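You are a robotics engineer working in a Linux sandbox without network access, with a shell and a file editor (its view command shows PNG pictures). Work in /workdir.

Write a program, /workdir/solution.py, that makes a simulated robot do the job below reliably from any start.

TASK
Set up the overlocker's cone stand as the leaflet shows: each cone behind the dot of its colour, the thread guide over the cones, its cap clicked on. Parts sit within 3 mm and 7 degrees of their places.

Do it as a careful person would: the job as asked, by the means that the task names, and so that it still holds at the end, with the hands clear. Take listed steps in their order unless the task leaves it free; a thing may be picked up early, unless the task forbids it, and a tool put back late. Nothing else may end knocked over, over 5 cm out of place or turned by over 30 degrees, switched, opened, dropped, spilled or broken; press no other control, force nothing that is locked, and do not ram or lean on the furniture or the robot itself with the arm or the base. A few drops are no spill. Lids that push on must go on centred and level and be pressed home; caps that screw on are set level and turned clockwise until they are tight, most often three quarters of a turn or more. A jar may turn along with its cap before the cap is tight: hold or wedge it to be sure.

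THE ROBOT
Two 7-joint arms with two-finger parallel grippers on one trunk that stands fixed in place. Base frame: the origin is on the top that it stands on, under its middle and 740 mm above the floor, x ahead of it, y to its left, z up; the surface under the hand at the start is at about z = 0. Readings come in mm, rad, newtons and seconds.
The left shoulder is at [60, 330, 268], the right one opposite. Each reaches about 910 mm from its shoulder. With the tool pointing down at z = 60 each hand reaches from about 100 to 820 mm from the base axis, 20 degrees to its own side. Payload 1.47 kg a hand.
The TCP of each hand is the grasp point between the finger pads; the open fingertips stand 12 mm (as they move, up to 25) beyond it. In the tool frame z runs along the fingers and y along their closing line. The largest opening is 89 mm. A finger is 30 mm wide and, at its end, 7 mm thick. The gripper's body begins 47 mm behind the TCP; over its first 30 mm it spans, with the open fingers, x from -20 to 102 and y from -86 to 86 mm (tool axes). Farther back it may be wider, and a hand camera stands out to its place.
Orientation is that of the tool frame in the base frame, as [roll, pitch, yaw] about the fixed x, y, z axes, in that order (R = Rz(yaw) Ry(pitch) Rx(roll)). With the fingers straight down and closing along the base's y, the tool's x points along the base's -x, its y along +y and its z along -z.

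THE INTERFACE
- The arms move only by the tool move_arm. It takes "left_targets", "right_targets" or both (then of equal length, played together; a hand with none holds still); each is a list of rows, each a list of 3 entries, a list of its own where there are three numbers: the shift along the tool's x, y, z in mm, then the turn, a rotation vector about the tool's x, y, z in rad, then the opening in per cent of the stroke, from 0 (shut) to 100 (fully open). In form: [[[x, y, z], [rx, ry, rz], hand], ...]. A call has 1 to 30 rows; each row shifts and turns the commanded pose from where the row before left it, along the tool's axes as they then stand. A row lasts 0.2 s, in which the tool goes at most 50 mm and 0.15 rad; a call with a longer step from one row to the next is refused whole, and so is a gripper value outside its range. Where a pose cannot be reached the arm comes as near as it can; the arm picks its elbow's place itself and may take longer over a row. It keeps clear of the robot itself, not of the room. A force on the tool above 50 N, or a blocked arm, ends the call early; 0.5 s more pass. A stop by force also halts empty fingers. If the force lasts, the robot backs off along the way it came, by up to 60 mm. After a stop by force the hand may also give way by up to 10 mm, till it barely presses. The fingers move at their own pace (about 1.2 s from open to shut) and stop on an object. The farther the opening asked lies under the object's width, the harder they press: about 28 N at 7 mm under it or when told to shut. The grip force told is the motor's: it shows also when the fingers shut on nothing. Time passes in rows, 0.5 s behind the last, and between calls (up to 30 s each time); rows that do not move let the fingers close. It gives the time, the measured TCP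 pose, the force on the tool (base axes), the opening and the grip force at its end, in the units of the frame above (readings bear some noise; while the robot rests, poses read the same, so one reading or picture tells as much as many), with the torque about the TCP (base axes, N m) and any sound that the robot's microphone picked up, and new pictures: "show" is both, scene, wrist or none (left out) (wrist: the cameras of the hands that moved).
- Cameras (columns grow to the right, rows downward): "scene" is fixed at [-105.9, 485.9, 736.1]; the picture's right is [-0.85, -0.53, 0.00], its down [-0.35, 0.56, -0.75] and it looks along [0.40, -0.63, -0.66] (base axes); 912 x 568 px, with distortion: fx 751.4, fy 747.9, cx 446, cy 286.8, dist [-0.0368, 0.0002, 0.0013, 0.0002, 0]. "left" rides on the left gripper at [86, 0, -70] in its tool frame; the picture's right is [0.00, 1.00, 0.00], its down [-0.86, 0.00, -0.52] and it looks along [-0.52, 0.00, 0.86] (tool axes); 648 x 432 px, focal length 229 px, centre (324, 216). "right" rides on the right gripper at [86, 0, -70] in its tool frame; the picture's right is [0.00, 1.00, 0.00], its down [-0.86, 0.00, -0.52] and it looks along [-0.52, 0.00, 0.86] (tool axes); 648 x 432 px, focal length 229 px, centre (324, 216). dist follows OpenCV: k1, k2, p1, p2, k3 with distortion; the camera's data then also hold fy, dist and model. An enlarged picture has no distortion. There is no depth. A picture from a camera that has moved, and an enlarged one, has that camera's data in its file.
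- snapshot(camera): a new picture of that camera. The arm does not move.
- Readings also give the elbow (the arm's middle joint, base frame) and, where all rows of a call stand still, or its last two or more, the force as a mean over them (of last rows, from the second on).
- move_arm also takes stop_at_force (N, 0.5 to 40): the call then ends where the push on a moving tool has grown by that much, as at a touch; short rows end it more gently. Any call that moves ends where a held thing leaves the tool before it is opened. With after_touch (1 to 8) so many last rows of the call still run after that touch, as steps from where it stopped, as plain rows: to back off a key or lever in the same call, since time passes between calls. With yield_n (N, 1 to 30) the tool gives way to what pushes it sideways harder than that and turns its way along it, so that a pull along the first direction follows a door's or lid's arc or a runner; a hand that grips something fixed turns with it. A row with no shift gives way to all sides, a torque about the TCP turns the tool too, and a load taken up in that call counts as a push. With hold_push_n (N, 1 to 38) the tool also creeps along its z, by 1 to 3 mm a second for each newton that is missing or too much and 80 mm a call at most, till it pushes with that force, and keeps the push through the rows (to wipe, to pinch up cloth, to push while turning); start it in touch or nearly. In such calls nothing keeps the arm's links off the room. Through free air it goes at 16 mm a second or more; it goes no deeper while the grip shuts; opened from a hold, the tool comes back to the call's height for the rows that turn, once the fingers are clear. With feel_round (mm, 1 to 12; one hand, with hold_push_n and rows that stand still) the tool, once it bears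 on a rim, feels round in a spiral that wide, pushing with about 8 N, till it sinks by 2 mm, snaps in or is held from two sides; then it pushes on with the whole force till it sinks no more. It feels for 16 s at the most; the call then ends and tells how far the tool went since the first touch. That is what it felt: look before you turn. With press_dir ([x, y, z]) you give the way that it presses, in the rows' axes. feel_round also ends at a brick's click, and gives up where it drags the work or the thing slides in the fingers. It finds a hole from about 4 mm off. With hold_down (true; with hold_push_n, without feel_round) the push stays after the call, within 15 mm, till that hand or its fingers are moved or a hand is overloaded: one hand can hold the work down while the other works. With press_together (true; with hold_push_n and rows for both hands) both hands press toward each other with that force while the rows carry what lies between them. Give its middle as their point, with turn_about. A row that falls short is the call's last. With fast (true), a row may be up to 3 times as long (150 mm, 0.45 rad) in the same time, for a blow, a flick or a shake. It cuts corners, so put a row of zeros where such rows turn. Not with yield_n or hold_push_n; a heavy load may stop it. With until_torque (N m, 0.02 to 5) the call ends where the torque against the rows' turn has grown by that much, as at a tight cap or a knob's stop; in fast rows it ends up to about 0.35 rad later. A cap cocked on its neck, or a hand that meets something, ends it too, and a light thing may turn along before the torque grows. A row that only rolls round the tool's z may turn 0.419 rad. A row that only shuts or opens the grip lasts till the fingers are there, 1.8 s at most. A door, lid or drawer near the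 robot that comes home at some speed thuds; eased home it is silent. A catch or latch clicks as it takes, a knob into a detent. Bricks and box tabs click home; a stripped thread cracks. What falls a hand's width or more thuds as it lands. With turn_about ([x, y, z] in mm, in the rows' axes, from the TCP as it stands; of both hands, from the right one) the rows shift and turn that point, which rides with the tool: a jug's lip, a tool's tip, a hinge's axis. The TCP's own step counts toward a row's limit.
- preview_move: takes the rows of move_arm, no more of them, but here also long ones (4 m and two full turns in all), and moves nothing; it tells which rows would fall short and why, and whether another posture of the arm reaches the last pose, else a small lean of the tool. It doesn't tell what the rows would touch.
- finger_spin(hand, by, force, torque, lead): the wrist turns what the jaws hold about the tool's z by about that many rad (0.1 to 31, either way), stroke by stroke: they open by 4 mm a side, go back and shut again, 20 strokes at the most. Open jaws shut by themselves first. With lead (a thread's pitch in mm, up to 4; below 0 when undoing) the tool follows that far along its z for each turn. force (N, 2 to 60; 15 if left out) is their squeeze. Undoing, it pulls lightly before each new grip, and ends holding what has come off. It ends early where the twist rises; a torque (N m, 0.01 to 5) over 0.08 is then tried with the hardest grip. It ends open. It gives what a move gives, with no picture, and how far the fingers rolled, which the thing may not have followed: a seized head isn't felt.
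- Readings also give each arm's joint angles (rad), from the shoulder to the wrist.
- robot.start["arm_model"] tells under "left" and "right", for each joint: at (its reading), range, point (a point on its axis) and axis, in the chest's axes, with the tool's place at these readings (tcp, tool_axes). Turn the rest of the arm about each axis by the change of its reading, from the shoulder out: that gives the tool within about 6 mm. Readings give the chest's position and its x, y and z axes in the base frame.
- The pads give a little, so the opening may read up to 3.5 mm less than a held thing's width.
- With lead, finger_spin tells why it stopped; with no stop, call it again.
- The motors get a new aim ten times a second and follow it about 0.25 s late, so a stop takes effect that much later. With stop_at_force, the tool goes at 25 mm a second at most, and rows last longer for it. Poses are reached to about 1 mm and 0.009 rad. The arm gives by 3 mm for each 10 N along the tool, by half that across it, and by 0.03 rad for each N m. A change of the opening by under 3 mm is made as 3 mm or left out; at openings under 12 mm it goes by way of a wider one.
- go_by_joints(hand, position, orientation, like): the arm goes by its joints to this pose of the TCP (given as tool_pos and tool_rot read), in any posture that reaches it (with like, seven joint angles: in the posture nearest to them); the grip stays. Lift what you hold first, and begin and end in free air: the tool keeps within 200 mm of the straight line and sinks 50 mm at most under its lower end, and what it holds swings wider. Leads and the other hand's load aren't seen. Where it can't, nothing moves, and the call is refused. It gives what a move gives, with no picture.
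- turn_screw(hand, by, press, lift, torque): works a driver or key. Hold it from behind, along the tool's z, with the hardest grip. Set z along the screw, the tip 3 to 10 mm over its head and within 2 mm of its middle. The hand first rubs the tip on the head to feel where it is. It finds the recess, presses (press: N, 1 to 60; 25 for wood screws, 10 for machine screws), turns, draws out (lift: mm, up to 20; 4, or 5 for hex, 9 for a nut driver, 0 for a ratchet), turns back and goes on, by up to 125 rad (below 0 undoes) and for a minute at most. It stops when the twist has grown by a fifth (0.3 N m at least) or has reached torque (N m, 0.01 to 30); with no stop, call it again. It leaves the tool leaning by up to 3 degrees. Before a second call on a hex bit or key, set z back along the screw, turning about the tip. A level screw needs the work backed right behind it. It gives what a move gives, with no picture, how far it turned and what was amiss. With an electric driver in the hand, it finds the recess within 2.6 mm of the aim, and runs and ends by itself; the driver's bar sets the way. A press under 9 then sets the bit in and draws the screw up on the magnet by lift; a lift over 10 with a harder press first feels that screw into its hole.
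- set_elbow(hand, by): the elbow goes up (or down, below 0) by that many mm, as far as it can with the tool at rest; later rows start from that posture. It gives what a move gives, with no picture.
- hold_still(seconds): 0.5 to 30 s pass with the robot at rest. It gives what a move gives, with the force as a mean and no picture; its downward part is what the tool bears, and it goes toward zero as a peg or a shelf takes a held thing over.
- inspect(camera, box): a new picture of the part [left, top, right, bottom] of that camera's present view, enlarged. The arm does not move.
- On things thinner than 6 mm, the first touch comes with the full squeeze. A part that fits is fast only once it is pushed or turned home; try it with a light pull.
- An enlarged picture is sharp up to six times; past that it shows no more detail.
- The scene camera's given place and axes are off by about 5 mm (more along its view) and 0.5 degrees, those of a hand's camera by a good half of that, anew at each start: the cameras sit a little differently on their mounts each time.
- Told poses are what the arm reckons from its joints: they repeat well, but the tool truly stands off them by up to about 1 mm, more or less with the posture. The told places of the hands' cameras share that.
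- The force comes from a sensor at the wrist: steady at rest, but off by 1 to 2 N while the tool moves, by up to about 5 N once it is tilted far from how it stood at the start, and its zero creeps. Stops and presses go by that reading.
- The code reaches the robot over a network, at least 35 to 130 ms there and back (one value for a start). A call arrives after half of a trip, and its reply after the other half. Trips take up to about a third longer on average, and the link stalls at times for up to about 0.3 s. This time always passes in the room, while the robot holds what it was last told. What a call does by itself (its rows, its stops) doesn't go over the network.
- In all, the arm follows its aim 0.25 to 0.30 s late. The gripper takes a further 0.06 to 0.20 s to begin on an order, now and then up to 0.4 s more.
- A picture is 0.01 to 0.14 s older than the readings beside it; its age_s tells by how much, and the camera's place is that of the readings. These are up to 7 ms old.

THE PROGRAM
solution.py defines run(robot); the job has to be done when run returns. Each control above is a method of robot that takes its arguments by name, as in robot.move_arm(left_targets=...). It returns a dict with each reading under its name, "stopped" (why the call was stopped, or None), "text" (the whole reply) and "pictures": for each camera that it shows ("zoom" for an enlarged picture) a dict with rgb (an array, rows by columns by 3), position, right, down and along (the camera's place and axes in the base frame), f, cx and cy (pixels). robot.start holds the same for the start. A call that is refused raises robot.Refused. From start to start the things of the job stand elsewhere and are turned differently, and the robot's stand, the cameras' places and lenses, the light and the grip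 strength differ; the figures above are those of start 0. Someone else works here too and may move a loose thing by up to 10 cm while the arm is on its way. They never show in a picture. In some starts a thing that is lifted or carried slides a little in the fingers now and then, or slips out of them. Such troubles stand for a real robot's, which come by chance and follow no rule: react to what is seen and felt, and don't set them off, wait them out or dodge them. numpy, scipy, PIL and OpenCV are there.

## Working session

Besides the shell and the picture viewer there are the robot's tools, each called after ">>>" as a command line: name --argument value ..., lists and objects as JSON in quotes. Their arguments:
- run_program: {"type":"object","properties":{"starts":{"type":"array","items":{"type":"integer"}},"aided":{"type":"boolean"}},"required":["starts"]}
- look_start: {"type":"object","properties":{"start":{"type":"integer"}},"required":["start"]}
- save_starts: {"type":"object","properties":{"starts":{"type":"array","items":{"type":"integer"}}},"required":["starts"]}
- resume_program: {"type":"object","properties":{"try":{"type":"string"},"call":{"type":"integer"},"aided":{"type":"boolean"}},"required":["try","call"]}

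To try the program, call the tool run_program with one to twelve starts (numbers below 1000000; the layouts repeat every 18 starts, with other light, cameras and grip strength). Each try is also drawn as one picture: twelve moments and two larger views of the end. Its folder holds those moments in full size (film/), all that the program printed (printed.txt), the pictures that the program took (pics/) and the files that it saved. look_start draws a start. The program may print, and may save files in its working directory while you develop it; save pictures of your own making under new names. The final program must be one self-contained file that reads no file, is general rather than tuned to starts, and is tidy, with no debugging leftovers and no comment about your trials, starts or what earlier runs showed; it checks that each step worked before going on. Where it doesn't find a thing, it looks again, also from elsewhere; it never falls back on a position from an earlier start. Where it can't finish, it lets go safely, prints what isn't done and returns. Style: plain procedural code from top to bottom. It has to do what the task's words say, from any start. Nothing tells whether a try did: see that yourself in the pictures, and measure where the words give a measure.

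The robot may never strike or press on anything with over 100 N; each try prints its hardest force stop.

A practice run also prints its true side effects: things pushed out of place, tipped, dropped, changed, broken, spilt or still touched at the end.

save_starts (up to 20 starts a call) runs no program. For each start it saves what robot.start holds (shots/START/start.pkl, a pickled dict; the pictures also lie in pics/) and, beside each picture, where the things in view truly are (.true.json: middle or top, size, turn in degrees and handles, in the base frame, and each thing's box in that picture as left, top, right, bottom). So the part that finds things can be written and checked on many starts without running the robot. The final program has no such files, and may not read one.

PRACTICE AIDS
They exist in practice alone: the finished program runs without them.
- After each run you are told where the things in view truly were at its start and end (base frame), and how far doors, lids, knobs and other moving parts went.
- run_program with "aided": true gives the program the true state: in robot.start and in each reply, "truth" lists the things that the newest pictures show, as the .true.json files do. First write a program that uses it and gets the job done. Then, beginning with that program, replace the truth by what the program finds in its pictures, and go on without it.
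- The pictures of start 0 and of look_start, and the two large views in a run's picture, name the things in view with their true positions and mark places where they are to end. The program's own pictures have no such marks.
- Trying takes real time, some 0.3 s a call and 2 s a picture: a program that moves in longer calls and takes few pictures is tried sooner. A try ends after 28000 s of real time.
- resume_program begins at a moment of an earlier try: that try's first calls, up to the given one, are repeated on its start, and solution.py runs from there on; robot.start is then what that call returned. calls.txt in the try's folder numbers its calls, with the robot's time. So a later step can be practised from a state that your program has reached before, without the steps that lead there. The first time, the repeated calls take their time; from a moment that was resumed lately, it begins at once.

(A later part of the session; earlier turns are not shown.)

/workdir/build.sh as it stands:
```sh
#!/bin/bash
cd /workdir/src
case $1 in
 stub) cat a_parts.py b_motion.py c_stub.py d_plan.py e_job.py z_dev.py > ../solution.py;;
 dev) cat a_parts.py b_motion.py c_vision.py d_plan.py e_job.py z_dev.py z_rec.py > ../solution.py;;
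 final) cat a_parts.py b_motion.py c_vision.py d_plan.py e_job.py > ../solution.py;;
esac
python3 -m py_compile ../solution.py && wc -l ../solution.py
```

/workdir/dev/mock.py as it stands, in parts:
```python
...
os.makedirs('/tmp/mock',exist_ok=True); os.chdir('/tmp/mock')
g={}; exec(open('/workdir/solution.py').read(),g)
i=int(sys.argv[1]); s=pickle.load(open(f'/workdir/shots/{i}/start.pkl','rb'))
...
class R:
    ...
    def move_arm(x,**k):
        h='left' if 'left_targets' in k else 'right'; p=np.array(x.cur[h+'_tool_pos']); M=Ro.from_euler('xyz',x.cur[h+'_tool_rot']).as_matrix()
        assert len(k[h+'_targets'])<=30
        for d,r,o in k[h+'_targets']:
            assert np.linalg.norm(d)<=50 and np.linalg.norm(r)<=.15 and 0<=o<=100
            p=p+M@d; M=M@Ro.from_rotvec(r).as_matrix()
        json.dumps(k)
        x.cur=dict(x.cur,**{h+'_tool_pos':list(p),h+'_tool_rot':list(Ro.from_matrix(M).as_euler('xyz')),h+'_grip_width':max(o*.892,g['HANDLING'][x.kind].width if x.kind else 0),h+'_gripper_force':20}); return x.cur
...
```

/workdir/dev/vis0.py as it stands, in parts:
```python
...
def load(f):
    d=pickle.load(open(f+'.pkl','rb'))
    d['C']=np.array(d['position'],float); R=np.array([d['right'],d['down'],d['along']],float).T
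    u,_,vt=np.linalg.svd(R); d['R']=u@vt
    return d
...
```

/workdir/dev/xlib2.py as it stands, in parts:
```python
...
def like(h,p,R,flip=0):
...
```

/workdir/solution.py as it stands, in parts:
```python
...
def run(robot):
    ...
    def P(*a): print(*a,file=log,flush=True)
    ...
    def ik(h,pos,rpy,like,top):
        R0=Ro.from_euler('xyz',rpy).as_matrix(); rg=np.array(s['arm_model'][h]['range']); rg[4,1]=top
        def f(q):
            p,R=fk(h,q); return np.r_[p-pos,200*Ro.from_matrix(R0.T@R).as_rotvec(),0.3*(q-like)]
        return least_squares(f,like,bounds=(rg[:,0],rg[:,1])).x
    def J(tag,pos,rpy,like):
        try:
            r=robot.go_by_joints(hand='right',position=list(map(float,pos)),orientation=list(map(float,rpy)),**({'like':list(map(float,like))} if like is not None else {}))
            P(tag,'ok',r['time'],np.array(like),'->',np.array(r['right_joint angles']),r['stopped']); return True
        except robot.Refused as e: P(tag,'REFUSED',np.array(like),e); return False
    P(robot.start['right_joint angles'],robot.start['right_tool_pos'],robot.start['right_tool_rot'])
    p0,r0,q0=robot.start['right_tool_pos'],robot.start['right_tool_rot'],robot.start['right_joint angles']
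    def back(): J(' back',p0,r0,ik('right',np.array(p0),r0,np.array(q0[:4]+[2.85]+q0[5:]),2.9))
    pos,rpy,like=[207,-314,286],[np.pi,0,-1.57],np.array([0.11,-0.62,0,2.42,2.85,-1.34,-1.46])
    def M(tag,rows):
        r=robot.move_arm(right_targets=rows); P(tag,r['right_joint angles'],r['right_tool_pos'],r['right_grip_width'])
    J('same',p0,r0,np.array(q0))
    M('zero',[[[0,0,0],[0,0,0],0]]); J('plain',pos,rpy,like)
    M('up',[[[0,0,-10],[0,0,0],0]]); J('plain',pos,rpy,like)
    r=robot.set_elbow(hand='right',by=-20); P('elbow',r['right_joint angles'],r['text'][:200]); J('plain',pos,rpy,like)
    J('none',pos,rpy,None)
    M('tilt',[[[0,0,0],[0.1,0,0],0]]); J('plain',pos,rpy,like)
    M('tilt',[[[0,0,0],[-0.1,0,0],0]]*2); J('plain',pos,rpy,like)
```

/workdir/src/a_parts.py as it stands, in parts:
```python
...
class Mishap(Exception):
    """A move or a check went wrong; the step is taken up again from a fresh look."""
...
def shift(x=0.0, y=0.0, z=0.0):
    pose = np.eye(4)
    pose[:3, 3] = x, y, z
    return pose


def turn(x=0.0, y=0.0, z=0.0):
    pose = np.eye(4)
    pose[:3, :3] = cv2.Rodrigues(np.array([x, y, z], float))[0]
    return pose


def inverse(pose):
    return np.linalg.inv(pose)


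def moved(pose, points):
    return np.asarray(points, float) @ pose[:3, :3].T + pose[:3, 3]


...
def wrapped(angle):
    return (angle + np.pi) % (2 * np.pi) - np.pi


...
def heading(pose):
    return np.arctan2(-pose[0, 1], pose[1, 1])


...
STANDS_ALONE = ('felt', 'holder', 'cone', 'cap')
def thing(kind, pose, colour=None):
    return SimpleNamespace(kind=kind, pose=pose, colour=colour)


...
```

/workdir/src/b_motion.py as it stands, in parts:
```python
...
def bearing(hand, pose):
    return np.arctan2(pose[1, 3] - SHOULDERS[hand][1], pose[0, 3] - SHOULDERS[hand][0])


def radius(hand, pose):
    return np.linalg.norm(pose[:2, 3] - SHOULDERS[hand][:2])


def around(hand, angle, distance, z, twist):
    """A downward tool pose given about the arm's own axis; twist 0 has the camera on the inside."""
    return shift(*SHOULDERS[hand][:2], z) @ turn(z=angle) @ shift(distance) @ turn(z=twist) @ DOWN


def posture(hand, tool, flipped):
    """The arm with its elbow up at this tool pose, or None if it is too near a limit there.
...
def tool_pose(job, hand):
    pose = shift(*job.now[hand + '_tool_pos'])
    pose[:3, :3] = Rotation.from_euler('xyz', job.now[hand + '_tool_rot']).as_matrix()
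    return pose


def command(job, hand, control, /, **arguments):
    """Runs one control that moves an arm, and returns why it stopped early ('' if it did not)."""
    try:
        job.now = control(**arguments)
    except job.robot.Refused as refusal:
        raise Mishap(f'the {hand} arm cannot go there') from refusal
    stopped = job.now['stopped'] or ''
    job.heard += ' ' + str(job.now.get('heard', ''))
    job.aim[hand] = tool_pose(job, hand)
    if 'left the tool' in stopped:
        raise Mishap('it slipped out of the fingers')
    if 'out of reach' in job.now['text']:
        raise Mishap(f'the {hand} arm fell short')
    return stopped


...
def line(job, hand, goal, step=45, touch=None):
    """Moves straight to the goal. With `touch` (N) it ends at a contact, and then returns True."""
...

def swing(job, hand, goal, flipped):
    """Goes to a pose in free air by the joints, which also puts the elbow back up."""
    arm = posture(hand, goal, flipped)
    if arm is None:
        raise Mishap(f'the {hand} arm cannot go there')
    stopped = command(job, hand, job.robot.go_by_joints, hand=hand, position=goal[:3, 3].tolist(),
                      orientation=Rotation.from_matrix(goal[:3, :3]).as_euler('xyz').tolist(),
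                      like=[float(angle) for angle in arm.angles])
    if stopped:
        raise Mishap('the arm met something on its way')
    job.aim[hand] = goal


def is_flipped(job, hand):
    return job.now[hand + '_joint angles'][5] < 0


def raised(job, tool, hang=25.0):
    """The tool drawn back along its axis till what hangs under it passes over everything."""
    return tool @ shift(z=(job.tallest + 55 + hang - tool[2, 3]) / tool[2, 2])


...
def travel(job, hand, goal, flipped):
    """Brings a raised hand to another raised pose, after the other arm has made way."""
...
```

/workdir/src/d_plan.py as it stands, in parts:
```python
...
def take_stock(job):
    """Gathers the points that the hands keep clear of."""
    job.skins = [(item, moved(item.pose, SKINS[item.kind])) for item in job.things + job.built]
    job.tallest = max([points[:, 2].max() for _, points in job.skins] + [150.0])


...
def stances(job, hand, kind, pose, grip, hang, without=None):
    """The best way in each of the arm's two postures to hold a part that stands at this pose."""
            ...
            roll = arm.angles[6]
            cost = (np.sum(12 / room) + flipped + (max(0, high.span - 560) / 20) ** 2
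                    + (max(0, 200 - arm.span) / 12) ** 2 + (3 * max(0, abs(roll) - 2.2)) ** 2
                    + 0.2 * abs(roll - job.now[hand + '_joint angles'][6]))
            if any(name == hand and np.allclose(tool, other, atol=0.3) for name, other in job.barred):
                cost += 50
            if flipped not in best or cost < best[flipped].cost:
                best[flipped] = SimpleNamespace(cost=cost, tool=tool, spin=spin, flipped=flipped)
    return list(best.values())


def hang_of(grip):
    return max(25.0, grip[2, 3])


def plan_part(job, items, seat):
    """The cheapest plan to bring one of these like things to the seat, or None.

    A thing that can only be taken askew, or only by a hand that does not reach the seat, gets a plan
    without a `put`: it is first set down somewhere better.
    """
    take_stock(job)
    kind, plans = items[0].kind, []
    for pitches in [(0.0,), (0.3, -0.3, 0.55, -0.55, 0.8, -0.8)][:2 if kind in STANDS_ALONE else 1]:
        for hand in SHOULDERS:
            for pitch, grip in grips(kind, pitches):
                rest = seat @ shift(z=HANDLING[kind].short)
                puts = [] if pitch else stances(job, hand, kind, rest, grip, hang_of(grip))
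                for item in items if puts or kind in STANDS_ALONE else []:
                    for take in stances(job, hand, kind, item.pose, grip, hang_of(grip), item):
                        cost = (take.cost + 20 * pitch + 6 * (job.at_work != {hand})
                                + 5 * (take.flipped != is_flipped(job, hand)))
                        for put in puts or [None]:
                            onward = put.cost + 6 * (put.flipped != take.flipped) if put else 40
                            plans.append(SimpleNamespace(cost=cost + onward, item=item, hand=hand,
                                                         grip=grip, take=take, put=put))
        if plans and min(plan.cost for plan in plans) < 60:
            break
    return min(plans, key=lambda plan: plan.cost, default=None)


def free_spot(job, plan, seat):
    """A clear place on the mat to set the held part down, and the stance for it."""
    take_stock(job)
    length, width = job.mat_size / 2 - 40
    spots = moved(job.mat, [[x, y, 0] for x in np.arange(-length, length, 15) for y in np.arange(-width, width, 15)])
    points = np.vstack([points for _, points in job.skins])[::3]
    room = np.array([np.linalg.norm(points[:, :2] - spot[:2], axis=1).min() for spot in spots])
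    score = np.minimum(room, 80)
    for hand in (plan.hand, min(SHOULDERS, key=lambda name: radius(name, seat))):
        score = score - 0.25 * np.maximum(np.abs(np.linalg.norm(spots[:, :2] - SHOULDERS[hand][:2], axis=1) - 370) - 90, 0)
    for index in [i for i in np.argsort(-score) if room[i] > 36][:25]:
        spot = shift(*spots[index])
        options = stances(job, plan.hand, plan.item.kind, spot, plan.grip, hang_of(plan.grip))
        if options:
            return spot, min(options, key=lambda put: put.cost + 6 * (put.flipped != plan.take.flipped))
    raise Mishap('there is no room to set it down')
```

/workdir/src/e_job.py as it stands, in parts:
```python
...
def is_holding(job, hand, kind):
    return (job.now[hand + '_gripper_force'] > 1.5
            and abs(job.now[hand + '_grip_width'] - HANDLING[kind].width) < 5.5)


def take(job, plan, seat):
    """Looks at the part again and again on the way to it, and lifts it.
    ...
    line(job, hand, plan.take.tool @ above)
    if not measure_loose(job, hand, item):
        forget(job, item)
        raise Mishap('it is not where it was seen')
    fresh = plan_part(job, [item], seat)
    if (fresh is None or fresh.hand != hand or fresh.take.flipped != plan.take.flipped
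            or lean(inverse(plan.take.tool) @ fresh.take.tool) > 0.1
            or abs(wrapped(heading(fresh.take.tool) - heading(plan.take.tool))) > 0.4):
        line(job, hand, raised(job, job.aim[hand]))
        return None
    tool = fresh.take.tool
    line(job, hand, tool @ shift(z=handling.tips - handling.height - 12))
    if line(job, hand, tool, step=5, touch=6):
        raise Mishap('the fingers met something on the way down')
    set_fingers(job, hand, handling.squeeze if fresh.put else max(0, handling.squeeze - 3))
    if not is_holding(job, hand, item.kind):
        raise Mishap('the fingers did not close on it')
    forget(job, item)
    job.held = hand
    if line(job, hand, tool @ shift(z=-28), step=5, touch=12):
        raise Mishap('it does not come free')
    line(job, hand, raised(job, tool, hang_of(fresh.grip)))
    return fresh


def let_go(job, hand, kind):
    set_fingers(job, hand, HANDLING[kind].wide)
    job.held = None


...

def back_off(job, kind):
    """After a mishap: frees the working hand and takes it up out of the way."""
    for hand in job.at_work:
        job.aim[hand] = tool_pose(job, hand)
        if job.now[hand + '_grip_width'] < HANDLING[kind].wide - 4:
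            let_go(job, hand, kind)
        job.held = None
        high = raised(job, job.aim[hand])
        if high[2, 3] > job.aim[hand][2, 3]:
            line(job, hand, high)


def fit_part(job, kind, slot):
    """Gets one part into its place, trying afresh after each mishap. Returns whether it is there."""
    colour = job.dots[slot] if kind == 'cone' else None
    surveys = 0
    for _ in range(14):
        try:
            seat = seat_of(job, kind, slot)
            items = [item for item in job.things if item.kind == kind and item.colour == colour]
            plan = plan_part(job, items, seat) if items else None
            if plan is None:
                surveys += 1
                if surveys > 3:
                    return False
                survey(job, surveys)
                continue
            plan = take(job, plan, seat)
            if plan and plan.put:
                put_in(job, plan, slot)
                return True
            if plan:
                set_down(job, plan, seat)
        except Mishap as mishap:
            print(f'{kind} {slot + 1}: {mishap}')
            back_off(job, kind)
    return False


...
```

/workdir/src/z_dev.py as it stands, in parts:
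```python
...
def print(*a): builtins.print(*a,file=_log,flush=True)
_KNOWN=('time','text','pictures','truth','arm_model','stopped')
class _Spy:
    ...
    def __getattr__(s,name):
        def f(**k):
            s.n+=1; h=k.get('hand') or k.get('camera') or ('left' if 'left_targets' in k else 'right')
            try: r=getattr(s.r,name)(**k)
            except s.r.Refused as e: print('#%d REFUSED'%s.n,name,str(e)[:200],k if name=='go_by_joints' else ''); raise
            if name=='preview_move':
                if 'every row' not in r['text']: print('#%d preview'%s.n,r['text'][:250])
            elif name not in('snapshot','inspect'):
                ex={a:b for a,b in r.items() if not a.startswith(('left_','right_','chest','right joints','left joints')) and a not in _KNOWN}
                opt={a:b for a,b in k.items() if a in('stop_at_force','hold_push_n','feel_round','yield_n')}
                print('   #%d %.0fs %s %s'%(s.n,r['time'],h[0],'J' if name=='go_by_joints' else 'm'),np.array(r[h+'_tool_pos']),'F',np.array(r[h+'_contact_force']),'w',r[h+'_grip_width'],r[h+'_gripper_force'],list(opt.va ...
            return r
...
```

```bash
cd /workdir; python3 - <<'E'
s=open('solution.py').read()
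i=s.index("    pos,rpy,like=[207")
s=s[:i]+'''    def M(tag,rows):
        r=robot.move_arm(right_targets=rows); P(tag,r['right_joint angles'],r['right_tool_pos'],r['right_grip_width'])
    def trial():
        for d,yaw in (([0,-10,0],0),([0,-40,0],0),([0,-80,0],0),([20,-120,0],0),([40,-160,0],0),([60,-220,0],0),([0,0,0],1.),([0,0,0],2.),([0,0,50],0),([25,-331,0],0)):
            pos=np.array(p0)+d; rpy=[np.pi,0,r0[2]+yaw]; like=np.array(q0)-[0,0,0,0,.1,0,yaw]
            if d[1]<-100: like[:3]=np.arctan2(pos[1]+330,pos[0]-60),-.2,0
            if J(str(d)+str(yaw),pos,rpy,ik('right',pos,rpy,like,3.0)): back()
    trial()
    M('down',[[[0,0,40],[0,0,0],0]]*4+[[[0,0,9],[0,0,0],0]]*4); M('open',[[[0,0,0],[0,0,0],30]]); M('up',[[[0,0,-49],[0,0,0],30]]*4)
    trial()
'''
open('solution.py','w').write(s)
E
```

```text
(no output)
```

>>> resume_program --try "014_start0" --call 65

```text
start 0: the program ran to its end; ended at 160 s after 39 calls; force stops 0; side effects: none; picture: runs/017_start0/film.png
truly, at the start (base frame, mm): spool pin middle [182.0, 173.0, 59.0], turned -90.0 degrees; felt cushion middle [29.0, -429.0, 5.0], turned -20.0 degrees; cone holder middle [282.0, -415.0, 28.0], turned -90.0 degrees; yellow overlock cone middle [372.0, 45.0, 65.0], turned -90.0 degrees; spool pin middle [182.0, 121.0, 59.0], turned -90.0 degrees; felt cushion middle [38.0, -582.0, 5.0], turned 135.0 degrees; cone holder middle [327.0, -611.0, 28.0], turned -95.0 degrees; green overlock cone middle [272.0, 145.0, 65.0], turned -90.0 degrees; spool pin middle [182.0, 69.0, 59.0], turned -90.0 degrees; felt cushion middle [235.0, -604.0, 14.0], turned -71.0 degrees; cone holder middle [353.0, -419.0, 28.0], turned -76.0 degrees; blue overlock cone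 middle [372.0, 145.0, 65.0], turned -90.0 degrees; spool pin middle [182.0, 17.0, 59.0], turned -90.0 degrees; felt cushion middle [282.0, -503.0, 14.0], turned -90.0 degrees; cone holder middle [350.0, -526.0, 28.0], turned -109.0 degrees; red overlock cone middle [272.0, 45.0, 65.0], turned -90.0 degrees
truly, at the end (base frame, mm): spool pin middle [182.0, 173.0, 59.0], turned -90.0 degrees; felt cushion middle [29.0, -429.0, 5.0], turned -20.0 degrees; yellow overlock cone middle [372.0, 45.0, 65.0], turned -90.0 degrees; spool pin middle [182.0, 121.0, 59.0], turned -90.0 degrees; felt cushion middle [38.0, -582.0, 5.0], turned 135.0 degrees; green overlock cone middle [272.0, 145.0, 65.0], turned -90.0 degrees; spool pin middle [182.0, 69.0, 59.0], turned -90.0 degrees; blue overlock cone middle [372.0, 145.0, 65.0], turned -90.0 degrees; spool pin middle [182.0, 17.0, 59.0], turned -89.0 degrees; red overlock cone middle [272.0, 45.0, 65.0], turned -90.0 degrees; thick mast middle [357.0, -35.0, 92.0], turned -90.0 degrees; thread guide middle [364.0, -200.0, 28.0], turned -90.0 degrees; cone stand base middle [216.0, -200.0, 29.0], turned -90.0 degrees; cone stand kit board middle [282.0, -200.0, 20.0], turned -90.0 degrees
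```

```bash
cd /workdir; cat runs/017_start0/log.txt
```

```text
[0.787, 0.159, 0.515, 1.703, 3.058, -1.3, -0.426] [181.7, 17.2, 286.3] [-3.14, -0.002, -1.398]
[0, -10, 0]0 ok 88.2 [ 0.4   0.17  0.94  1.75  3.   -1.3  -0.37] -> [ 0.4   0.17  0.94  1.75  3.   -1.3  -0.37] None
 back ok 89.3 [ 0.33  0.26  1.1   1.71  2.9  -1.32 -0.26] -> [ 0.33  0.26  1.11  1.71  2.9  -1.32 -0.26] None
[0, -40, 0]0 ok 90.8 [-0.23  0.14  1.54  1.86  3.   -1.28 -0.39] -> [-0.24  0.15  1.56  1.86  2.98 -1.28 -0.37] None
 back ok 92.4 [ 0.33  0.26  1.1   1.71  2.9  -1.32 -0.26] -> [ 0.32  0.26  1.11  1.71  2.9  -1.32 -0.26] None
[0, -80, 0]0 ok 94.4 [-0.43  0.5   2.01  2.03  2.68 -1.37 -0.01] -> [-0.41  0.53  2.    2.03  2.66 -1.37  0.01] None
 back ok 96.3 [ 0.33  0.26  1.1   1.71  2.9  -1.32 -0.26] -> [ 0.33  0.26  1.11  1.71  2.9  -1.32 -0.26] None
[20, -120, 0]0 REFUSED [ 1.73 -0.25 -0.58  2.09  3.   -1.27 -0.54] it found no way there; nothing moved
[40, -160, 0]0 REFUSED [ 1.46 -0.31 -0.46  2.15  3.   -1.27 -0.68] it found no way there; nothing moved
[60, -220, 0]0 REFUSED [ 1.13 -0.39 -0.36  2.23  3.   -1.28 -0.91] it found no way there; nothing moved
[0, 0, 0]1.0 ok 99.0 [ 0.55  0.19  0.8   1.71  3.   -1.31 -1.37] -> [ 0.52  0.19  0.84  1.71  2.99 -1.31 -1.36] None
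 back ok 101.2 [ 0.33  0.26  1.1   1.71  2.9  -1.32 -0.26] -> [ 0.33  0.27  1.11  1.71  2.9  -1.32 -0.26] None
[0, 0, 0]2.0 ok 104.5 [ 0.55  0.19  0.8   1.71  3.   -1.31 -2.37] -> [ 0.51  0.2   0.86  1.71  2.98 -1.31 -2.34] None
 back ok 107.8 [ 0.33  0.26  1.1   1.71  2.9  -1.32 -0.26] -> [ 0.33  0.27  1.1   1.71  2.9  -1.32 -0.26] None
[0, 0, 50]0 ok 109.0 [ 0.56  0.19  0.81  1.56  3.   -1.45 -0.37] -> [ 0.56  0.2   0.82  1.55  2.99 -1.45 -0.36] None
 back ok 110.3 [ 0.33  0.26  1.1   1.71  2.9  -1.32 -0.26] -> [ 0.33  0.27  1.1   1.71  2.9  -1.32 -0.26] None
[25, -331, 0]0 REFUSED [ 0.56 -0.65 -0.23  2.43  3.   -1.35 -1.33] it found no way there; nothing moved
down [0.525, 0.489, 0.918, 2.049, 2.623, -0.855, -0.003] [181.6, 17.0, 89.5] 8.1
open [0.525, 0.489, 0.92, 2.049, 2.623, -0.855, -0.003] [181.5, 17.0, 89.6] 26.3
up [0.304, 0.279, 1.147, 1.709, 2.88, -1.326, -0.246] [181.2, 17.6, 286.1] 26.6
[0, -10, 0]0 ok 116.7 [ 0.4   0.17  0.94  1.75  3.   -1.3  -0.37] -> [ 0.39  0.18  0.96  1.74  2.99 -1.3  -0.36] None
 back ok 117.8 [ 0.33  0.26  1.1   1.71  2.9  -1.32 -0.26] -> [ 0.33  0.27  1.1   1.71  2.9  -1.32 -0.26] None
[0, -40, 0]0 ok 119.4 [-0.23  0.14  1.54  1.86  3.   -1.28 -0.39] -> [-0.23  0.15  1.56  1.86  2.98 -1.28 -0.37] None
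 back ok 120.9 [ 0.33  0.26  1.1   1.71  2.9  -1.32 -0.26] -> [ 0.32  0.26  1.12  1.71  2.89 -1.32 -0.26] None
[0, -80, 0]0 ok 122.9 [-0.43  0.5   2.01  2.03  2.68 -1.37 -0.01] -> [-0.42  0.53  2.01  2.04  2.66 -1.37  0.01] None
 back ok 124.8 [ 0.33  0.26  1.1   1.71  2.9  -1.32 -0.26] -> [ 0.34  0.27  1.1   1.71  2.9  -1.32 -0.26] None
[20, -120, 0]0 ok 127.6 [ 1.73 -0.25 -0.58  2.09  3.   -1.27 -0.54] -> [ 1.68 -0.24 -0.54  2.09  3.01 -1.26 -0.56] None
 back ok 130.4 [ 0.33  0.26  1.1   1.71  2.9  -1.32 -0.26] -> [ 0.33  0.26  1.11  1.71  2.9  -1.32 -0.26] None
[40, -160, 0]0 ok 133.1 [ 1.46 -0.31 -0.46  2.15  3.   -1.27 -0.68] -> [ 1.42 -0.3  -0.43  2.15  3.01 -1.26 -0.69] None
 back ok 135.7 [ 0.33  0.26  1.1   1.71  2.9  -1.32 -0.26] -> [ 0.33  0.26  1.11  1.71  2.9  -1.32 -0.26] None
[60, -220, 0]0 ok 138.3 [ 1.13 -0.39 -0.36  2.23  3.   -1.28 -0.91] -> [ 1.11 -0.39 -0.35  2.23  3.   -1.28 -0.92] None
 back ok 141.1 [ 0.33  0.26  1.1   1.71  2.9  -1.32 -0.26] -> [ 0.33  0.27  1.11  1.71  2.9  -1.32 -0.26] None
[0, 0, 0]1.0 ok 143.2 [ 0.55  0.19  0.8   1.71  3.   -1.31 -1.37] -> [ 0.52  0.2   0.84  1.71  2.99 -1.31 -1.36] None
 back ok 145.4 [ 0.33  0.26  1.1   1.71  2.9  -1.32 -0.26] -> [ 0.33  0.26  1.1   1.71  2.9  -1.32 -0.26] None
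[0, 0, 0]2.0 ok 148.6 [ 0.55  0.19  0.8   1.71  3.   -1.31 -2.37] -> [ 0.49  0.2   0.87  1.71  2.99 -1.3  -2.35] None
 back ok 151.9 [ 0.33  0.26  1.1   1.71  2.9  -1.32 -0.26] -> [ 0.33  0.26  1.1   1.71  2.9  -1.32 -0.26] None
[0, 0, 50]0 ok 153.2 [ 0.56  0.19  0.81  1.56  3.   -1.45 -0.37] -> [ 0.55  0.2   0.83  1.55  2.99 -1.45 -0.36] None
 back ok 154.4 [ 0.33  0.26  1.1   1.71  2.9  -1.32 -0.26] -> [ 0.33  0.27  1.11  1.71  2.9  -1.32 -0.26] None
[25, -331, 0]0 ok 156.8 [ 0.56 -0.65 -0.23  2.43  3.   -1.35 -1.33] -> [ 0.59 -0.66 -0.24  2.43  2.99 -1.35 -1.32] None
 back ok 160.1 [ 0.33  0.26  1.1   1.71  2.9  -1.32 -0.26] -> [ 0.32  0.26  1.11  1.71  2.9  -1.32 -0.26] None
```

```bash
cd /workdir
python3 - <<'E'
s=open('src/b_motion.py').read()
a=s.index("def swing("); b=s.index("def is_flipped")
s=s[:a]+'''def arc(hand, start, goal, flipped, count):
    """Poses on the way round the arm's own axis, with the wrist rolling through its free range."""
    ends = []
    for pose in (start, goal):
        twist = heading(pose) - bearing(hand, pose)
        place = [bearing(hand, pose), radius(hand, pose), pose[2, 3], wrapped(twist) if flipped else twist % (2 * np.pi)]
        slant = inverse(around(hand, *place)) @ pose
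        ends.append(np.r_[place, Rotation.from_matrix(slant[:3, :3]).as_rotvec()])
    return [around(hand, *place[:4]) @ turn(*place[4:]) for place in np.linspace(*ends, count + 1)[1:]]


def by_joints(job, hand, goal, flipped):
    """Goes to a pose by the joints, which also puts the elbow back up. Returns False if it cannot."""
    arm = posture(hand, goal, flipped)
    if arm is None:
        return False
    try:
        stopped = command(job, hand, job.robot.go_by_joints, hand=hand, position=goal[:3, 3].tolist(),
                          orientation=Rotation.from_matrix(goal[:3, :3]).as_euler('xyz').tolist(),
                          like=[float(angle) for angle in arm.angles])
    except job.robot.Refused:
        return False
    if stopped:
        raise Mishap('the arm met something on its way')
    job.aim[hand] = goal
    return True


def swing(job, hand, goal, flipped):
    """Goes to a pose through free air: by the joints where that is allowed, else by rows."""
    legs = 1 + int(abs(bearing(hand, goal) - bearing(hand, job.aim[hand])) / 1.4)
    if all(by_joints(job, hand, pose, flipped) for pose in arc(hand, job.aim[hand], goal, flipped, legs)):
        return
    if flipped != is_flipped(job, hand):
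        raise Mishap(f'the {hand} wrist cannot turn over')
    for pose in arc(hand, job.aim[hand], goal, flipped, 4):
        line(job, hand, pose)


'''+s[b:]
s=s.replace('''    try:
        job.now = control(**arguments)
    except job.robot.Refused as refusal:
        raise Mishap(f'the {hand} arm cannot go there') from refusal
''','''    job.now = control(**arguments)
''')
open('src/b_motion.py','w').write(s)

s=open('src/d_plan.py').read()
s=s.replace('''                        for put in puts or [None]:
                            onward = put.cost + 6 * (put.flipped != take.flipped) if put else 40
                            plans.append(SimpleNamespace(cost=cost + onward, item=item, hand=hand,
                                                         grip=grip, take=take, put=put))
''','''                        put = puts.get(take.flipped)
                        if put or kind in STANDS_ALONE:
                            plans.append(SimpleNamespace(cost=cost + (put.cost if put else 40), item=item,
                                                         hand=hand, grip=grip, take=take, put=put))
''')
s=s.replace("puts = [] if pitch else","puts = {} if pitch else").replace("hang_of(grip), item):","hang_of(grip), item).values():")
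s=s.replace("    return list(best.values())","    return best")
s=s.replace('''        options = stances(job, plan.hand, plan.item.kind, spot, plan.grip, hang_of(plan.grip))
        if options:
            return spot, min(options, key=lambda put: put.cost + 6 * (put.flipped != plan.take.flipped))
''','''        put = stances(job, plan.hand, plan.item.kind, spot, plan.grip, hang_of(plan.grip)).get(plan.take.flipped)
        if put:
            return spot, put
''')
s=s.replace("A thing that can only be taken askew, or only by a hand that does not reach the seat, gets a plan\n    without a `put`: it is first set down somewhere better.",
"The wrist cannot turn over with a load. A thing that can only be taken askew, or only in a way\n    that does not reach the seat, gets a plan without a `put`: it is first set down somewhere better.")
open('src/d_plan.py','w').write(s)

s=open('src/e_job.py').read()
s=s.replace("    job.held = hand\n","    job.held = fresh\n")
a=s.index("def back_off("); b=s.index("def fit_part")
s=s[:a]+'''def rise(job, hand, hang=25.0):
    high = raised(job, job.aim[hand], hang)
    if high[2, 3] > job.aim[hand][2, 3] + 5:
        line(job, hand, high)


def put_back(job, plan):
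    """Returns the held part to where it came from."""
    hand, tool = plan.hand, plan.take.tool
    rise(job, hand, hang_of(plan.grip))
    travel(job, hand, raised(job, tool, hang_of(plan.grip)), plan.take.flipped)
    line(job, hand, tool @ shift(z=-40))
    line(job, hand, tool, step=2.5, touch=5)
    job.things.append(plan.item)
    take_stock(job)


def back_off(job, kind):
    """After a mishap: frees the working hand safely and takes it up out of the way."""
    for hand in job.at_work:
        job.aim[hand] = tool_pose(job, hand)
        if job.held and is_holding(job, hand, kind):
            job.barred += [(hand, job.held.put.tool)] if job.held.put else []
            put_back(job, job.held)
        let_go(job, hand, kind)
        rise(job, hand)


'''+s[b:]
s=s.replace("    line(job, hand, raised(job, job.aim[hand]))\n","    rise(job, hand)\n")
open('src/e_job.py','w').write(s)
s=open('src/z_dev.py').read()
s=s.replace("'arm_model','stopped')","'arm_model','stopped','head pan, tilt')").replace("k if name=='go_by_joints' else ''","np.array(k.get('position',0))").replace("'left joints'))","'left joints','stopped in'))")
open('src/z_dev.py','w').write(s)
E
./build.sh stub; cat dev/plantest.py; time python3 dev/plantest.py 0 1 2 3 4 5 6 7 8 9 10 11 12 13 14 15 16 17 | cut -c1-420
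```

```text
843 ../solution.py
import json,pickle,time,sys
exec(''.join(open('/workdir/src/'+f).read() for f in ('a_parts.py','b_motion.py','c_stub.py','d_plan.py','e_job.py')))
np.set_printoptions(precision=0,suppress=True)
for i in map(int,sys.argv[1:]):
    s=pickle.load(open(f'/workdir/shots/{i}/start.pkl','rb'))
    truth=sum([json.load(open(f'/workdir/shots/{i}/pics/000_{c}.true.json'))['things'] for c in ('scene','left','right')],[])
    pins=[t['centre'] for t in truth if t['name']=='spool pin']; x=pins[0][0]; y0=min(p[1] for p in pins)-17
    job=SimpleNamespace(now=dict(s),at_work={'right'},things=[],built=[],fitted={},barred=[])
    job.plate=thing('plate',shift(x+25,y0-200,9)); job.mat=shift(x+97.5,y0-200,9); job.mat_size=np.array([265.,870]); job.dots=COLOURS
    job.built+=[job.plate,thing('rack',shift(x,y0+95,9)),thing('block',shift(x+175,y0-35,9)),thing('block',shift(x+125,y0-355,9))]
    job.clutter=np.array([[x+288+d,y0+v,30+2*d] for d in range(0,60,15) for v in range(-400,1,15)],float)
    _p=print; print=lambda *a:None
    merge(job,from_truth(job,truth)); print=_p
    job.things=[t for t in job.things if 'mast' not in t.kind]+[thing('thick mast',shift(x+175,y0-35,9)),thing('thin mast',shift(x+125,y0-355,9)),thing('guide',shift(x+205,y0-200,21)),thing('cap',shift(x+200,y0-620,9))]
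    out=[];t0=time.time()
    for kind,slot in STEPS:
      for _ in range(3):
        seat=seat_of(job,kind,slot); items=[t for t in job.things if t.kind==kind and t.colour==(COLOURS[slot] if kind=='cone' else None)]
        p=plan_part(job,items,seat) if items else None
        if not items: out.append('-'); break
        if p is None: out.append('NONE:%s%s'%(kind,[t.pose[:3,3] for t in items])); break
        forget(job,p.item); job.at_work={p.hand}; put=p.put
        tag='%s%s%d%s:%.0f'%(kind[:1]+kind[3:4],p.hand[0].upper(),p.take.flipped,int(p.put.flipped) if p.put else '_',p.cost)
        if not put:
            spot,put=free_spot(job,p,seat); job.things.append(thing(kind,spot,p.item.colour)); tag+='%s lean %.2f>%s'%(p.item.pose[:2,3],np.pi-lean(p.take.tool),spot[:2,3])
        job.now[p.hand+'_joint angles']=posture(p.hand,put.tool,put.flipped).angles
        out.append(tag)
        if p.put: break
      b=thing(kind,seat); job.built.append(b); job.fitted[kind,slot]=b
    print(i,(x-182,y0),'%.0fs'%(time.time()-t0),' '.join(out))
0 (0.0, 0.0) 3s pR11:12 pR11:7 pL00:14 pL11:14 ftR11:13 ftR11:10 ftR11:10 ftR0_:63[  29. -429.] lean 0.80>[ 187. -595.] ftR00:4 hdR11:12 hdR11:8 hdR11:10 hdR11:9 ceR11:10 ceR0_:48[372. 145.] lean 0.00>[ 187. -595.] ceR11:10 ceR00:9 ceR00:4 tcR00:3 tnR00:2 gdR00:4 cR00:3
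1 (0.0, 0.0) 2s pR11:12 pR11:7 pL00:15 pL11:14 ftR11:13 ftR11:10 - - hdR11:7 hdR11:7 hdR11:9 hdR11:9 ceR11:10 ceR0_:48[383. 143.] lean 0.00>[ 187. -595.] ceR11:10 ceR00:9 ceR00:4 tcR00:3 tnR00:2 gdR00:4 cR00:3
2 (50.0, 150.0) 2s pR00:5 pR00:7 pL11:18 pL11:6 ftR00:12 ftR11:14 - - hdR11:6 hdR11:8 hdR11:8 hdR11:9 ceR00:11 ceL00:15 ceL00:3 ceL00:4 tcL00:3 tnR00:8 gdR00:4 cR00:3
3 (50.0, 0.0) 3s pR11:12 pR11:9 pR00:10 pR00:4 ftR11:11 ftR11:9 ftR11:10 ftR1_:49[ 126. -497.] lean 0.30>[ 237. -550.] ftR11:6 hdR11:7 hdR11:7 hdR11:9 hdR11:7 ceR11:13 ceR00:15 ceR00:3 ceR00:4 tcR00:3 tnR00:2 gdR00:4 cR00:3
4 (50.0, 0.0) 2s pR11:12 pR11:9 pR00:10 pR00:4 ftR11:12 ftR11:9 ftR11:9 - hdR11:6 hdR11:8 hdR11:7 hdR0_:53[ 478. -617.] lean 0.12>[ 237. -595.] hdR00:4 ceR11:18 ceR00:15 ceR00:3 ceR00:4 tcR00:3 tnR00:2 gdR00:4 cR00:3
5 (50.0, 0.0) 3s pR11:12 pR11:9 pR00:10 pR00:4 ftR11:11 ftR11:8 ftR11:9 ftR0_:59[ 115. -435.] lean 0.55>[ 237. -550.] ftR00:4 hdR11:11 hdR11:7 hdR11:9 hdR00:17 ceR11:19 ceR00:15 ceR00:3 ceR00:4 tcR00:3 tnR00:2 gdR00:4 cR00:3
6 (50.0, 200.0) 3s pR00:5 pL11:18 pL11:7 pL11:6 ftR00:12 ftR11:14 ftR11:9 ftR1_:54[ 111. -203.] lean 0.30>[342.  55.] ftR00:14 hdR00:5 hdR00:5 hdR00:7 hdR00:7 ceL00:15 ceL00:4 ceL00:3 ceL00:4 tcL00:3 tnL00:5 gdL00:3 cR00:10
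7 (50.0, 0.0) 3s pR11:12 pR11:9 pR00:10 pR00:4 ftR11:12 ftR11:9 ftR1_:48[ 177. -621.] lean 0.31>[ 267. -490.] ftR11:9 ftR1_:51[ 179. -425.] lean 0.15>[ 267. -490.] ftR11:7 hdR11:6 hdR11:9 hdR11:9 hdR11:9 ceR11:13 ceR00:13 ceR00:3 ceR00:4 tcR00:3 tnR00:2 gdR00:4 cR00:3
8 (50.0, 0.0) 2s pR11:12 pR11:9 pR00:10 pR00:4 ftR11:11 ftR11:8 ftR11:9 ftR11:8 hdR11:7 hdR11:10 hdR00:12 hdR00:7 ceR11:18 ceR00:16 ceR00:3 ceR00:3 tcR00:3 tnR00:2 gdR00:4 cR00:3
9 (50.0, 0.0) 3s pR11:12 pR11:9 pR00:10 pR00:4 ftR11:11 ftR11:10 ftR00:12 ftR0_:49[ 124. -505.] lean 0.30>[ 237. -595.] ftR00:3 hdR11:11 hdR11:9 hdR00:11 hdR0_:52[ 403. -375.] lean 0.30>[ 237. -595.] hdR00:3 ceR11:18 ceR00:15 ceR00:3 ceR00:4 tcR00:3 tnR00:2 gdR00:4 cR00:3
10 (50.0, 0.0) 2s pR11:12 pR11:9 pR00:10 pR00:4 ftR11:11 ftR0_:46[ 336. -639.] lean 0.26>[ 237. -595.] ftR11:13 - - hdR11:7 hdR11:8 hdR11:9 hdR00:18 ceR11:18 ceR00:12 ceR00:3 ceR00:4 tcR00:3 tnR00:2 gdR00:4 cR00:3
11 (50.0, 300.0) 3s pL11:17 pL11:7 pL11:7 pL11:6 ftL11:7 ftL00:13 ftL00:20 ftR0_:59[ 136. -227.] lean 0.55>[ 237. -175.] ftR1_:47[ 237. -175.] lean 0.00>[ 237. -175.] ftR1_:42[ 237. -175.] lean 0.00>[ 237. -175.] hdR11:7 hdR11:8 hdR00:11 hdR00:10 ceL00:9 ceL00:3 ceL00:3 ceL00:4 tcL00:3 tnL00:2 gdL00:3 cR00:10
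12 (50.0, 0.0) 3s pR11:11 pR11:8 pR00:10 pR00:4 ftR11:12 ftR11:9 ftR0_:63[  36. -429.] lean 0.80>[ 237. -580.] ftR00:7 - hdR11:11 hdR11:7 hdR11:7 hdR11:9 ceR0_:48[341.  41.] lean 0.00>[ 237. -595.] ceR11:9 ceR00:15 ceR00:3 ceR00:4 tcR00:3 tnR00:2 gdR00:4 cR00:3
13 (50.0, 0.0) 3s pR11:12 pR11:9 pR00:10 pR00:4 ftR11:11 ftR11:9 ftR11:9 ftR0_:61[ 101. -436.] lean 0.55>[ 237. -595.] ftR00:4 hdR11:12 hdR11:7 hdR11:8 hdR11:12 ceR11:14 ceR00:15 ceR00:3 ceR00:4 tcR00:3 tnR00:2 gdR00:4 cR00:3
14 (50.0, 100.0) 3s pL00:11 pL00:9 pR00:13 pL11:17 ftR11:17 ftR11:9 ftR1_:61[ 180. -328.] lean 0.56>[ 297. -435.] ftR11:9 - hdR11:6 hdR11:7 hdR11:9 hdR11:7 ceR00:9 ceL00:15 ceL00:3 ceL00:3 tcL00:3 tnR00:8 gdR00:4 cR00:3
15 (50.0, 50.0) 2s pR11:13 pL00:11 pL00:10 pL11:11 ftR11:12 ftR11:9 ftR11:10 - hdR11:6 hdR11:7 hdR11:8 hdR11:9 ceR00:12 ceL00:15 ceL00:3 ceL00:4 tcL00:6 tnR00:8 gdR00:4 cR00:3
16 (50.0, 150.0) 3s pR00:5 pR00:7 pL11:18 pL11:7 ftR00:12 ftR11:14 ftR11:10 ftR11:8 hdR11:6 hdR11:7 hdR11:8 hdR11:9 ceR00:12 ceL00:15 ceL00:3 ceL00:3 tcL00:3 tnR00:8 gdR00:4 cR00:3
17 (50.0, 0.0) 3s pR11:11 pR11:8 pR00:10 pR00:4 ftR11:11 ftR11:9 ftR1_:51[ 185. -417.] lean 0.15>[ 237. -550.] ftR11:8 - hdR11:6 hdR11:9 hdR11:10 hdR00:21 ceR0_:42[331.  64.] lean 0.00>[ 237. -595.] ceR11:9 ceR00:15 ceR00:3 ceR00:4 tcR00:3 tnR00:2 gdR00:4 cR00:3
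real	0m47.857s
user	0m47.082s
sys	0m0.213s
```

```bash
cd /workdir; python3 - <<'E'
s=open('src/d_plan.py').read()
a=s.index("def free_spot(")
s=s[:a]+'''def free_spot(job, plan, seat):
    """A clear place on the mat from where the held part can go on to its seat, and the stance there."""
    take_stock(job)
    kind = plan.item.kind
    length, width = job.mat_size / 2 - 38
    spots = moved(job.mat, [[x, y, 0] for x in np.linspace(-length, length, 9) for y in np.linspace(-width, width, 33)])
    points = np.vstack([points for _, points in job.skins])[::3]
    room = np.array([np.linalg.norm(points[:, :2] - spot[:2], axis=1).min() for spot in spots])
    detour = sum(np.linalg.norm(spots[:, :2] - pose[:2, 3], axis=1) for pose in (plan.item.pose, seat))
    options = []
    for index in np.argsort(detour / 20 - np.minimum(room, 65)):
        spot = shift(*spots[index])
        put = room[index] > 36 and stances(job, plan.hand, kind, spot, plan.grip, hang_of(plan.grip)).get(plan.take.flipped)
        onward = put and plan_part(job, [thing(kind, spot)], seat, askew=False)
        if onward and onward.put:
            options.append((put.cost + onward.cost, spot, put))
        if len(options) == 8:
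            break
    if not options:
        raise Mishap('there is no room to set it down')
    return min(options, key=lambda option: option[0])[1:]


'''
s=s.replace("def plan_part(job, items, seat):","def plan_part(job, items, seat, askew=True):").replace("[:2 if kind in STANDS_ALONE else 1]","[:2 if askew and kind in STANDS_ALONE else 1]")
open('src/d_plan.py','w').write(s)
E
./build.sh stub; (python3 dev/plantest.py 0 1 2 3 4 5 6 7 8 > tmp/a.txt & python3 dev/plantest.py 9 10 11 12 13 14 15 16 17 > tmp/b.txt; wait); cat tmp/a.txt tmp/b.txt | sed -E 's/ [a-z]+[LR][01][01]:[0-9]( |$)/ /g; s/ [a-z]+[LR][01][01]:[0-9]( |$)/ /g;s/ [a-z]+[LR][01][01]:1[0-4]( |$)/ /g; s/ [a-z]+[LR][01][01]:1[0-4]( |$)/ /g' | cut -c1-300; python3 dev/mock.py 11 | tail -5; tail -3 /tmp/mock/log.txt
```

```text
848 ../solution.py
0 (0.0, 0.0) 6s ftR11:13 ftR0_:63[  29. -429.] lean 0.80>[ 185. -523.] ceR0_:48[372. 145.] lean 0.00>[ 374. -423.] tnR00:2 
1 (0.0, 0.0) 4s pL00:15 - - hdR11:9 ceR0_:48[383. 143.] lean 0.00>[ 374. -423.] tnR00:2 
2 (50.0, 150.0) 2s pL11:18 - - hdR11:9 ceL00:15 tnR00:8 
3 (50.0, 0.0) 4s ftR11:10 ftR1_:49[ 126. -497.] lean 0.30>[ 235. -498.] hdR11:9 ceR00:15 tnR00:2 
4 (50.0, 0.0) 4s - hdR0_:53[ 478. -617.] lean 0.12>[ 424. -498.] ceR11:18 ceR00:15 tnR00:2 
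5 (50.0, 0.0) 4s ftR0_:59[ 115. -435.] lean 0.55>[ 235. -498.] hdR00:18 ceR11:19 ceR00:15 tnR00:2 
6 (50.0, 200.0) 4s pL11:18 ftR1_:54[ 111. -203.] lean 0.30>[ 259. -273.] ceL00:15 tcL00:3 
7 (50.0, 0.0) 5s ftR1_:48[ 177. -621.] lean 0.31>[ 235. -523.] ftR1_:51[ 179. -425.] lean 0.15>[ 235. -498.] hdR11:9 tnR00:2 
8 (50.0, 0.0) 2s hdR11:7 ceR11:18 ceR00:16 tnR00:2 
9 (50.0, 0.0) 5s ftR11:10 ftR0_:49[ 124. -505.] lean 0.30>[ 282. -498.] hdR0_:52[ 403. -375.] lean 0.30>[ 400. -448.] ceR11:18 ceR00:15 tnR00:2 
10 (50.0, 0.0) 3s ftR0_:46[ 336. -639.] lean 0.26>[ 282. -597.] - - hdR00:18 ceR11:18 tnR00:2 
11 (50.0, 300.0) 5s pL11:17 ftL11:7 ftL00:20 ftR0_:59[ 136. -227.] lean 0.55>[ 306. -223.] hdR00:6 ceL00:4 
12 (50.0, 0.0) 5s ftR0_:63[  36. -429.] lean 0.80>[ 235. -523.] - ceR0_:48[341.  41.] lean 0.00>[ 306. -423.] ceR00:15 tnR00:2 
13 (50.0, 0.0) 4s ftR0_:61[ 101. -436.] lean 0.55>[ 235. -473.] ceR00:15 tnR00:2 
14 (50.0, 100.0) 4s pL11:17 ftR11:17 ftR1_:61[ 180. -328.] lean 0.56>[ 259. -423.] - hdR11:7 ceL00:15 tnR00:8 
15 (50.0, 50.0) 2s pL11:11 - hdR11:9 ceL00:15 tnR00:8 
16 (50.0, 150.0) 3s pL11:18 hdR11:8 ceL00:15 tnR00:8 
17 (50.0, 0.0) 5s ftR1_:51[ 185. -417.] lean 0.15>[ 235. -498.] - hdR00:21 ceR0_:42[331.  64.] lean 0.00>[ 282. -448.] ceR00:15 tnR00:2 
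The cap sits on its stud, but no click was heard.
   #523 0s r J [ 468.1 -378.5  354.1] F [0. 0. 0.] w 24 20  [-0.1 -0.2  0.   1.9  0.   1.5  1.3]  
   #524 0s r J [ 148.3 -648.   350. ] F [0. 0. 0.] w 24 20  [-1.3 -0.5  0.   2.2  0.   1.5  1.6]  
```

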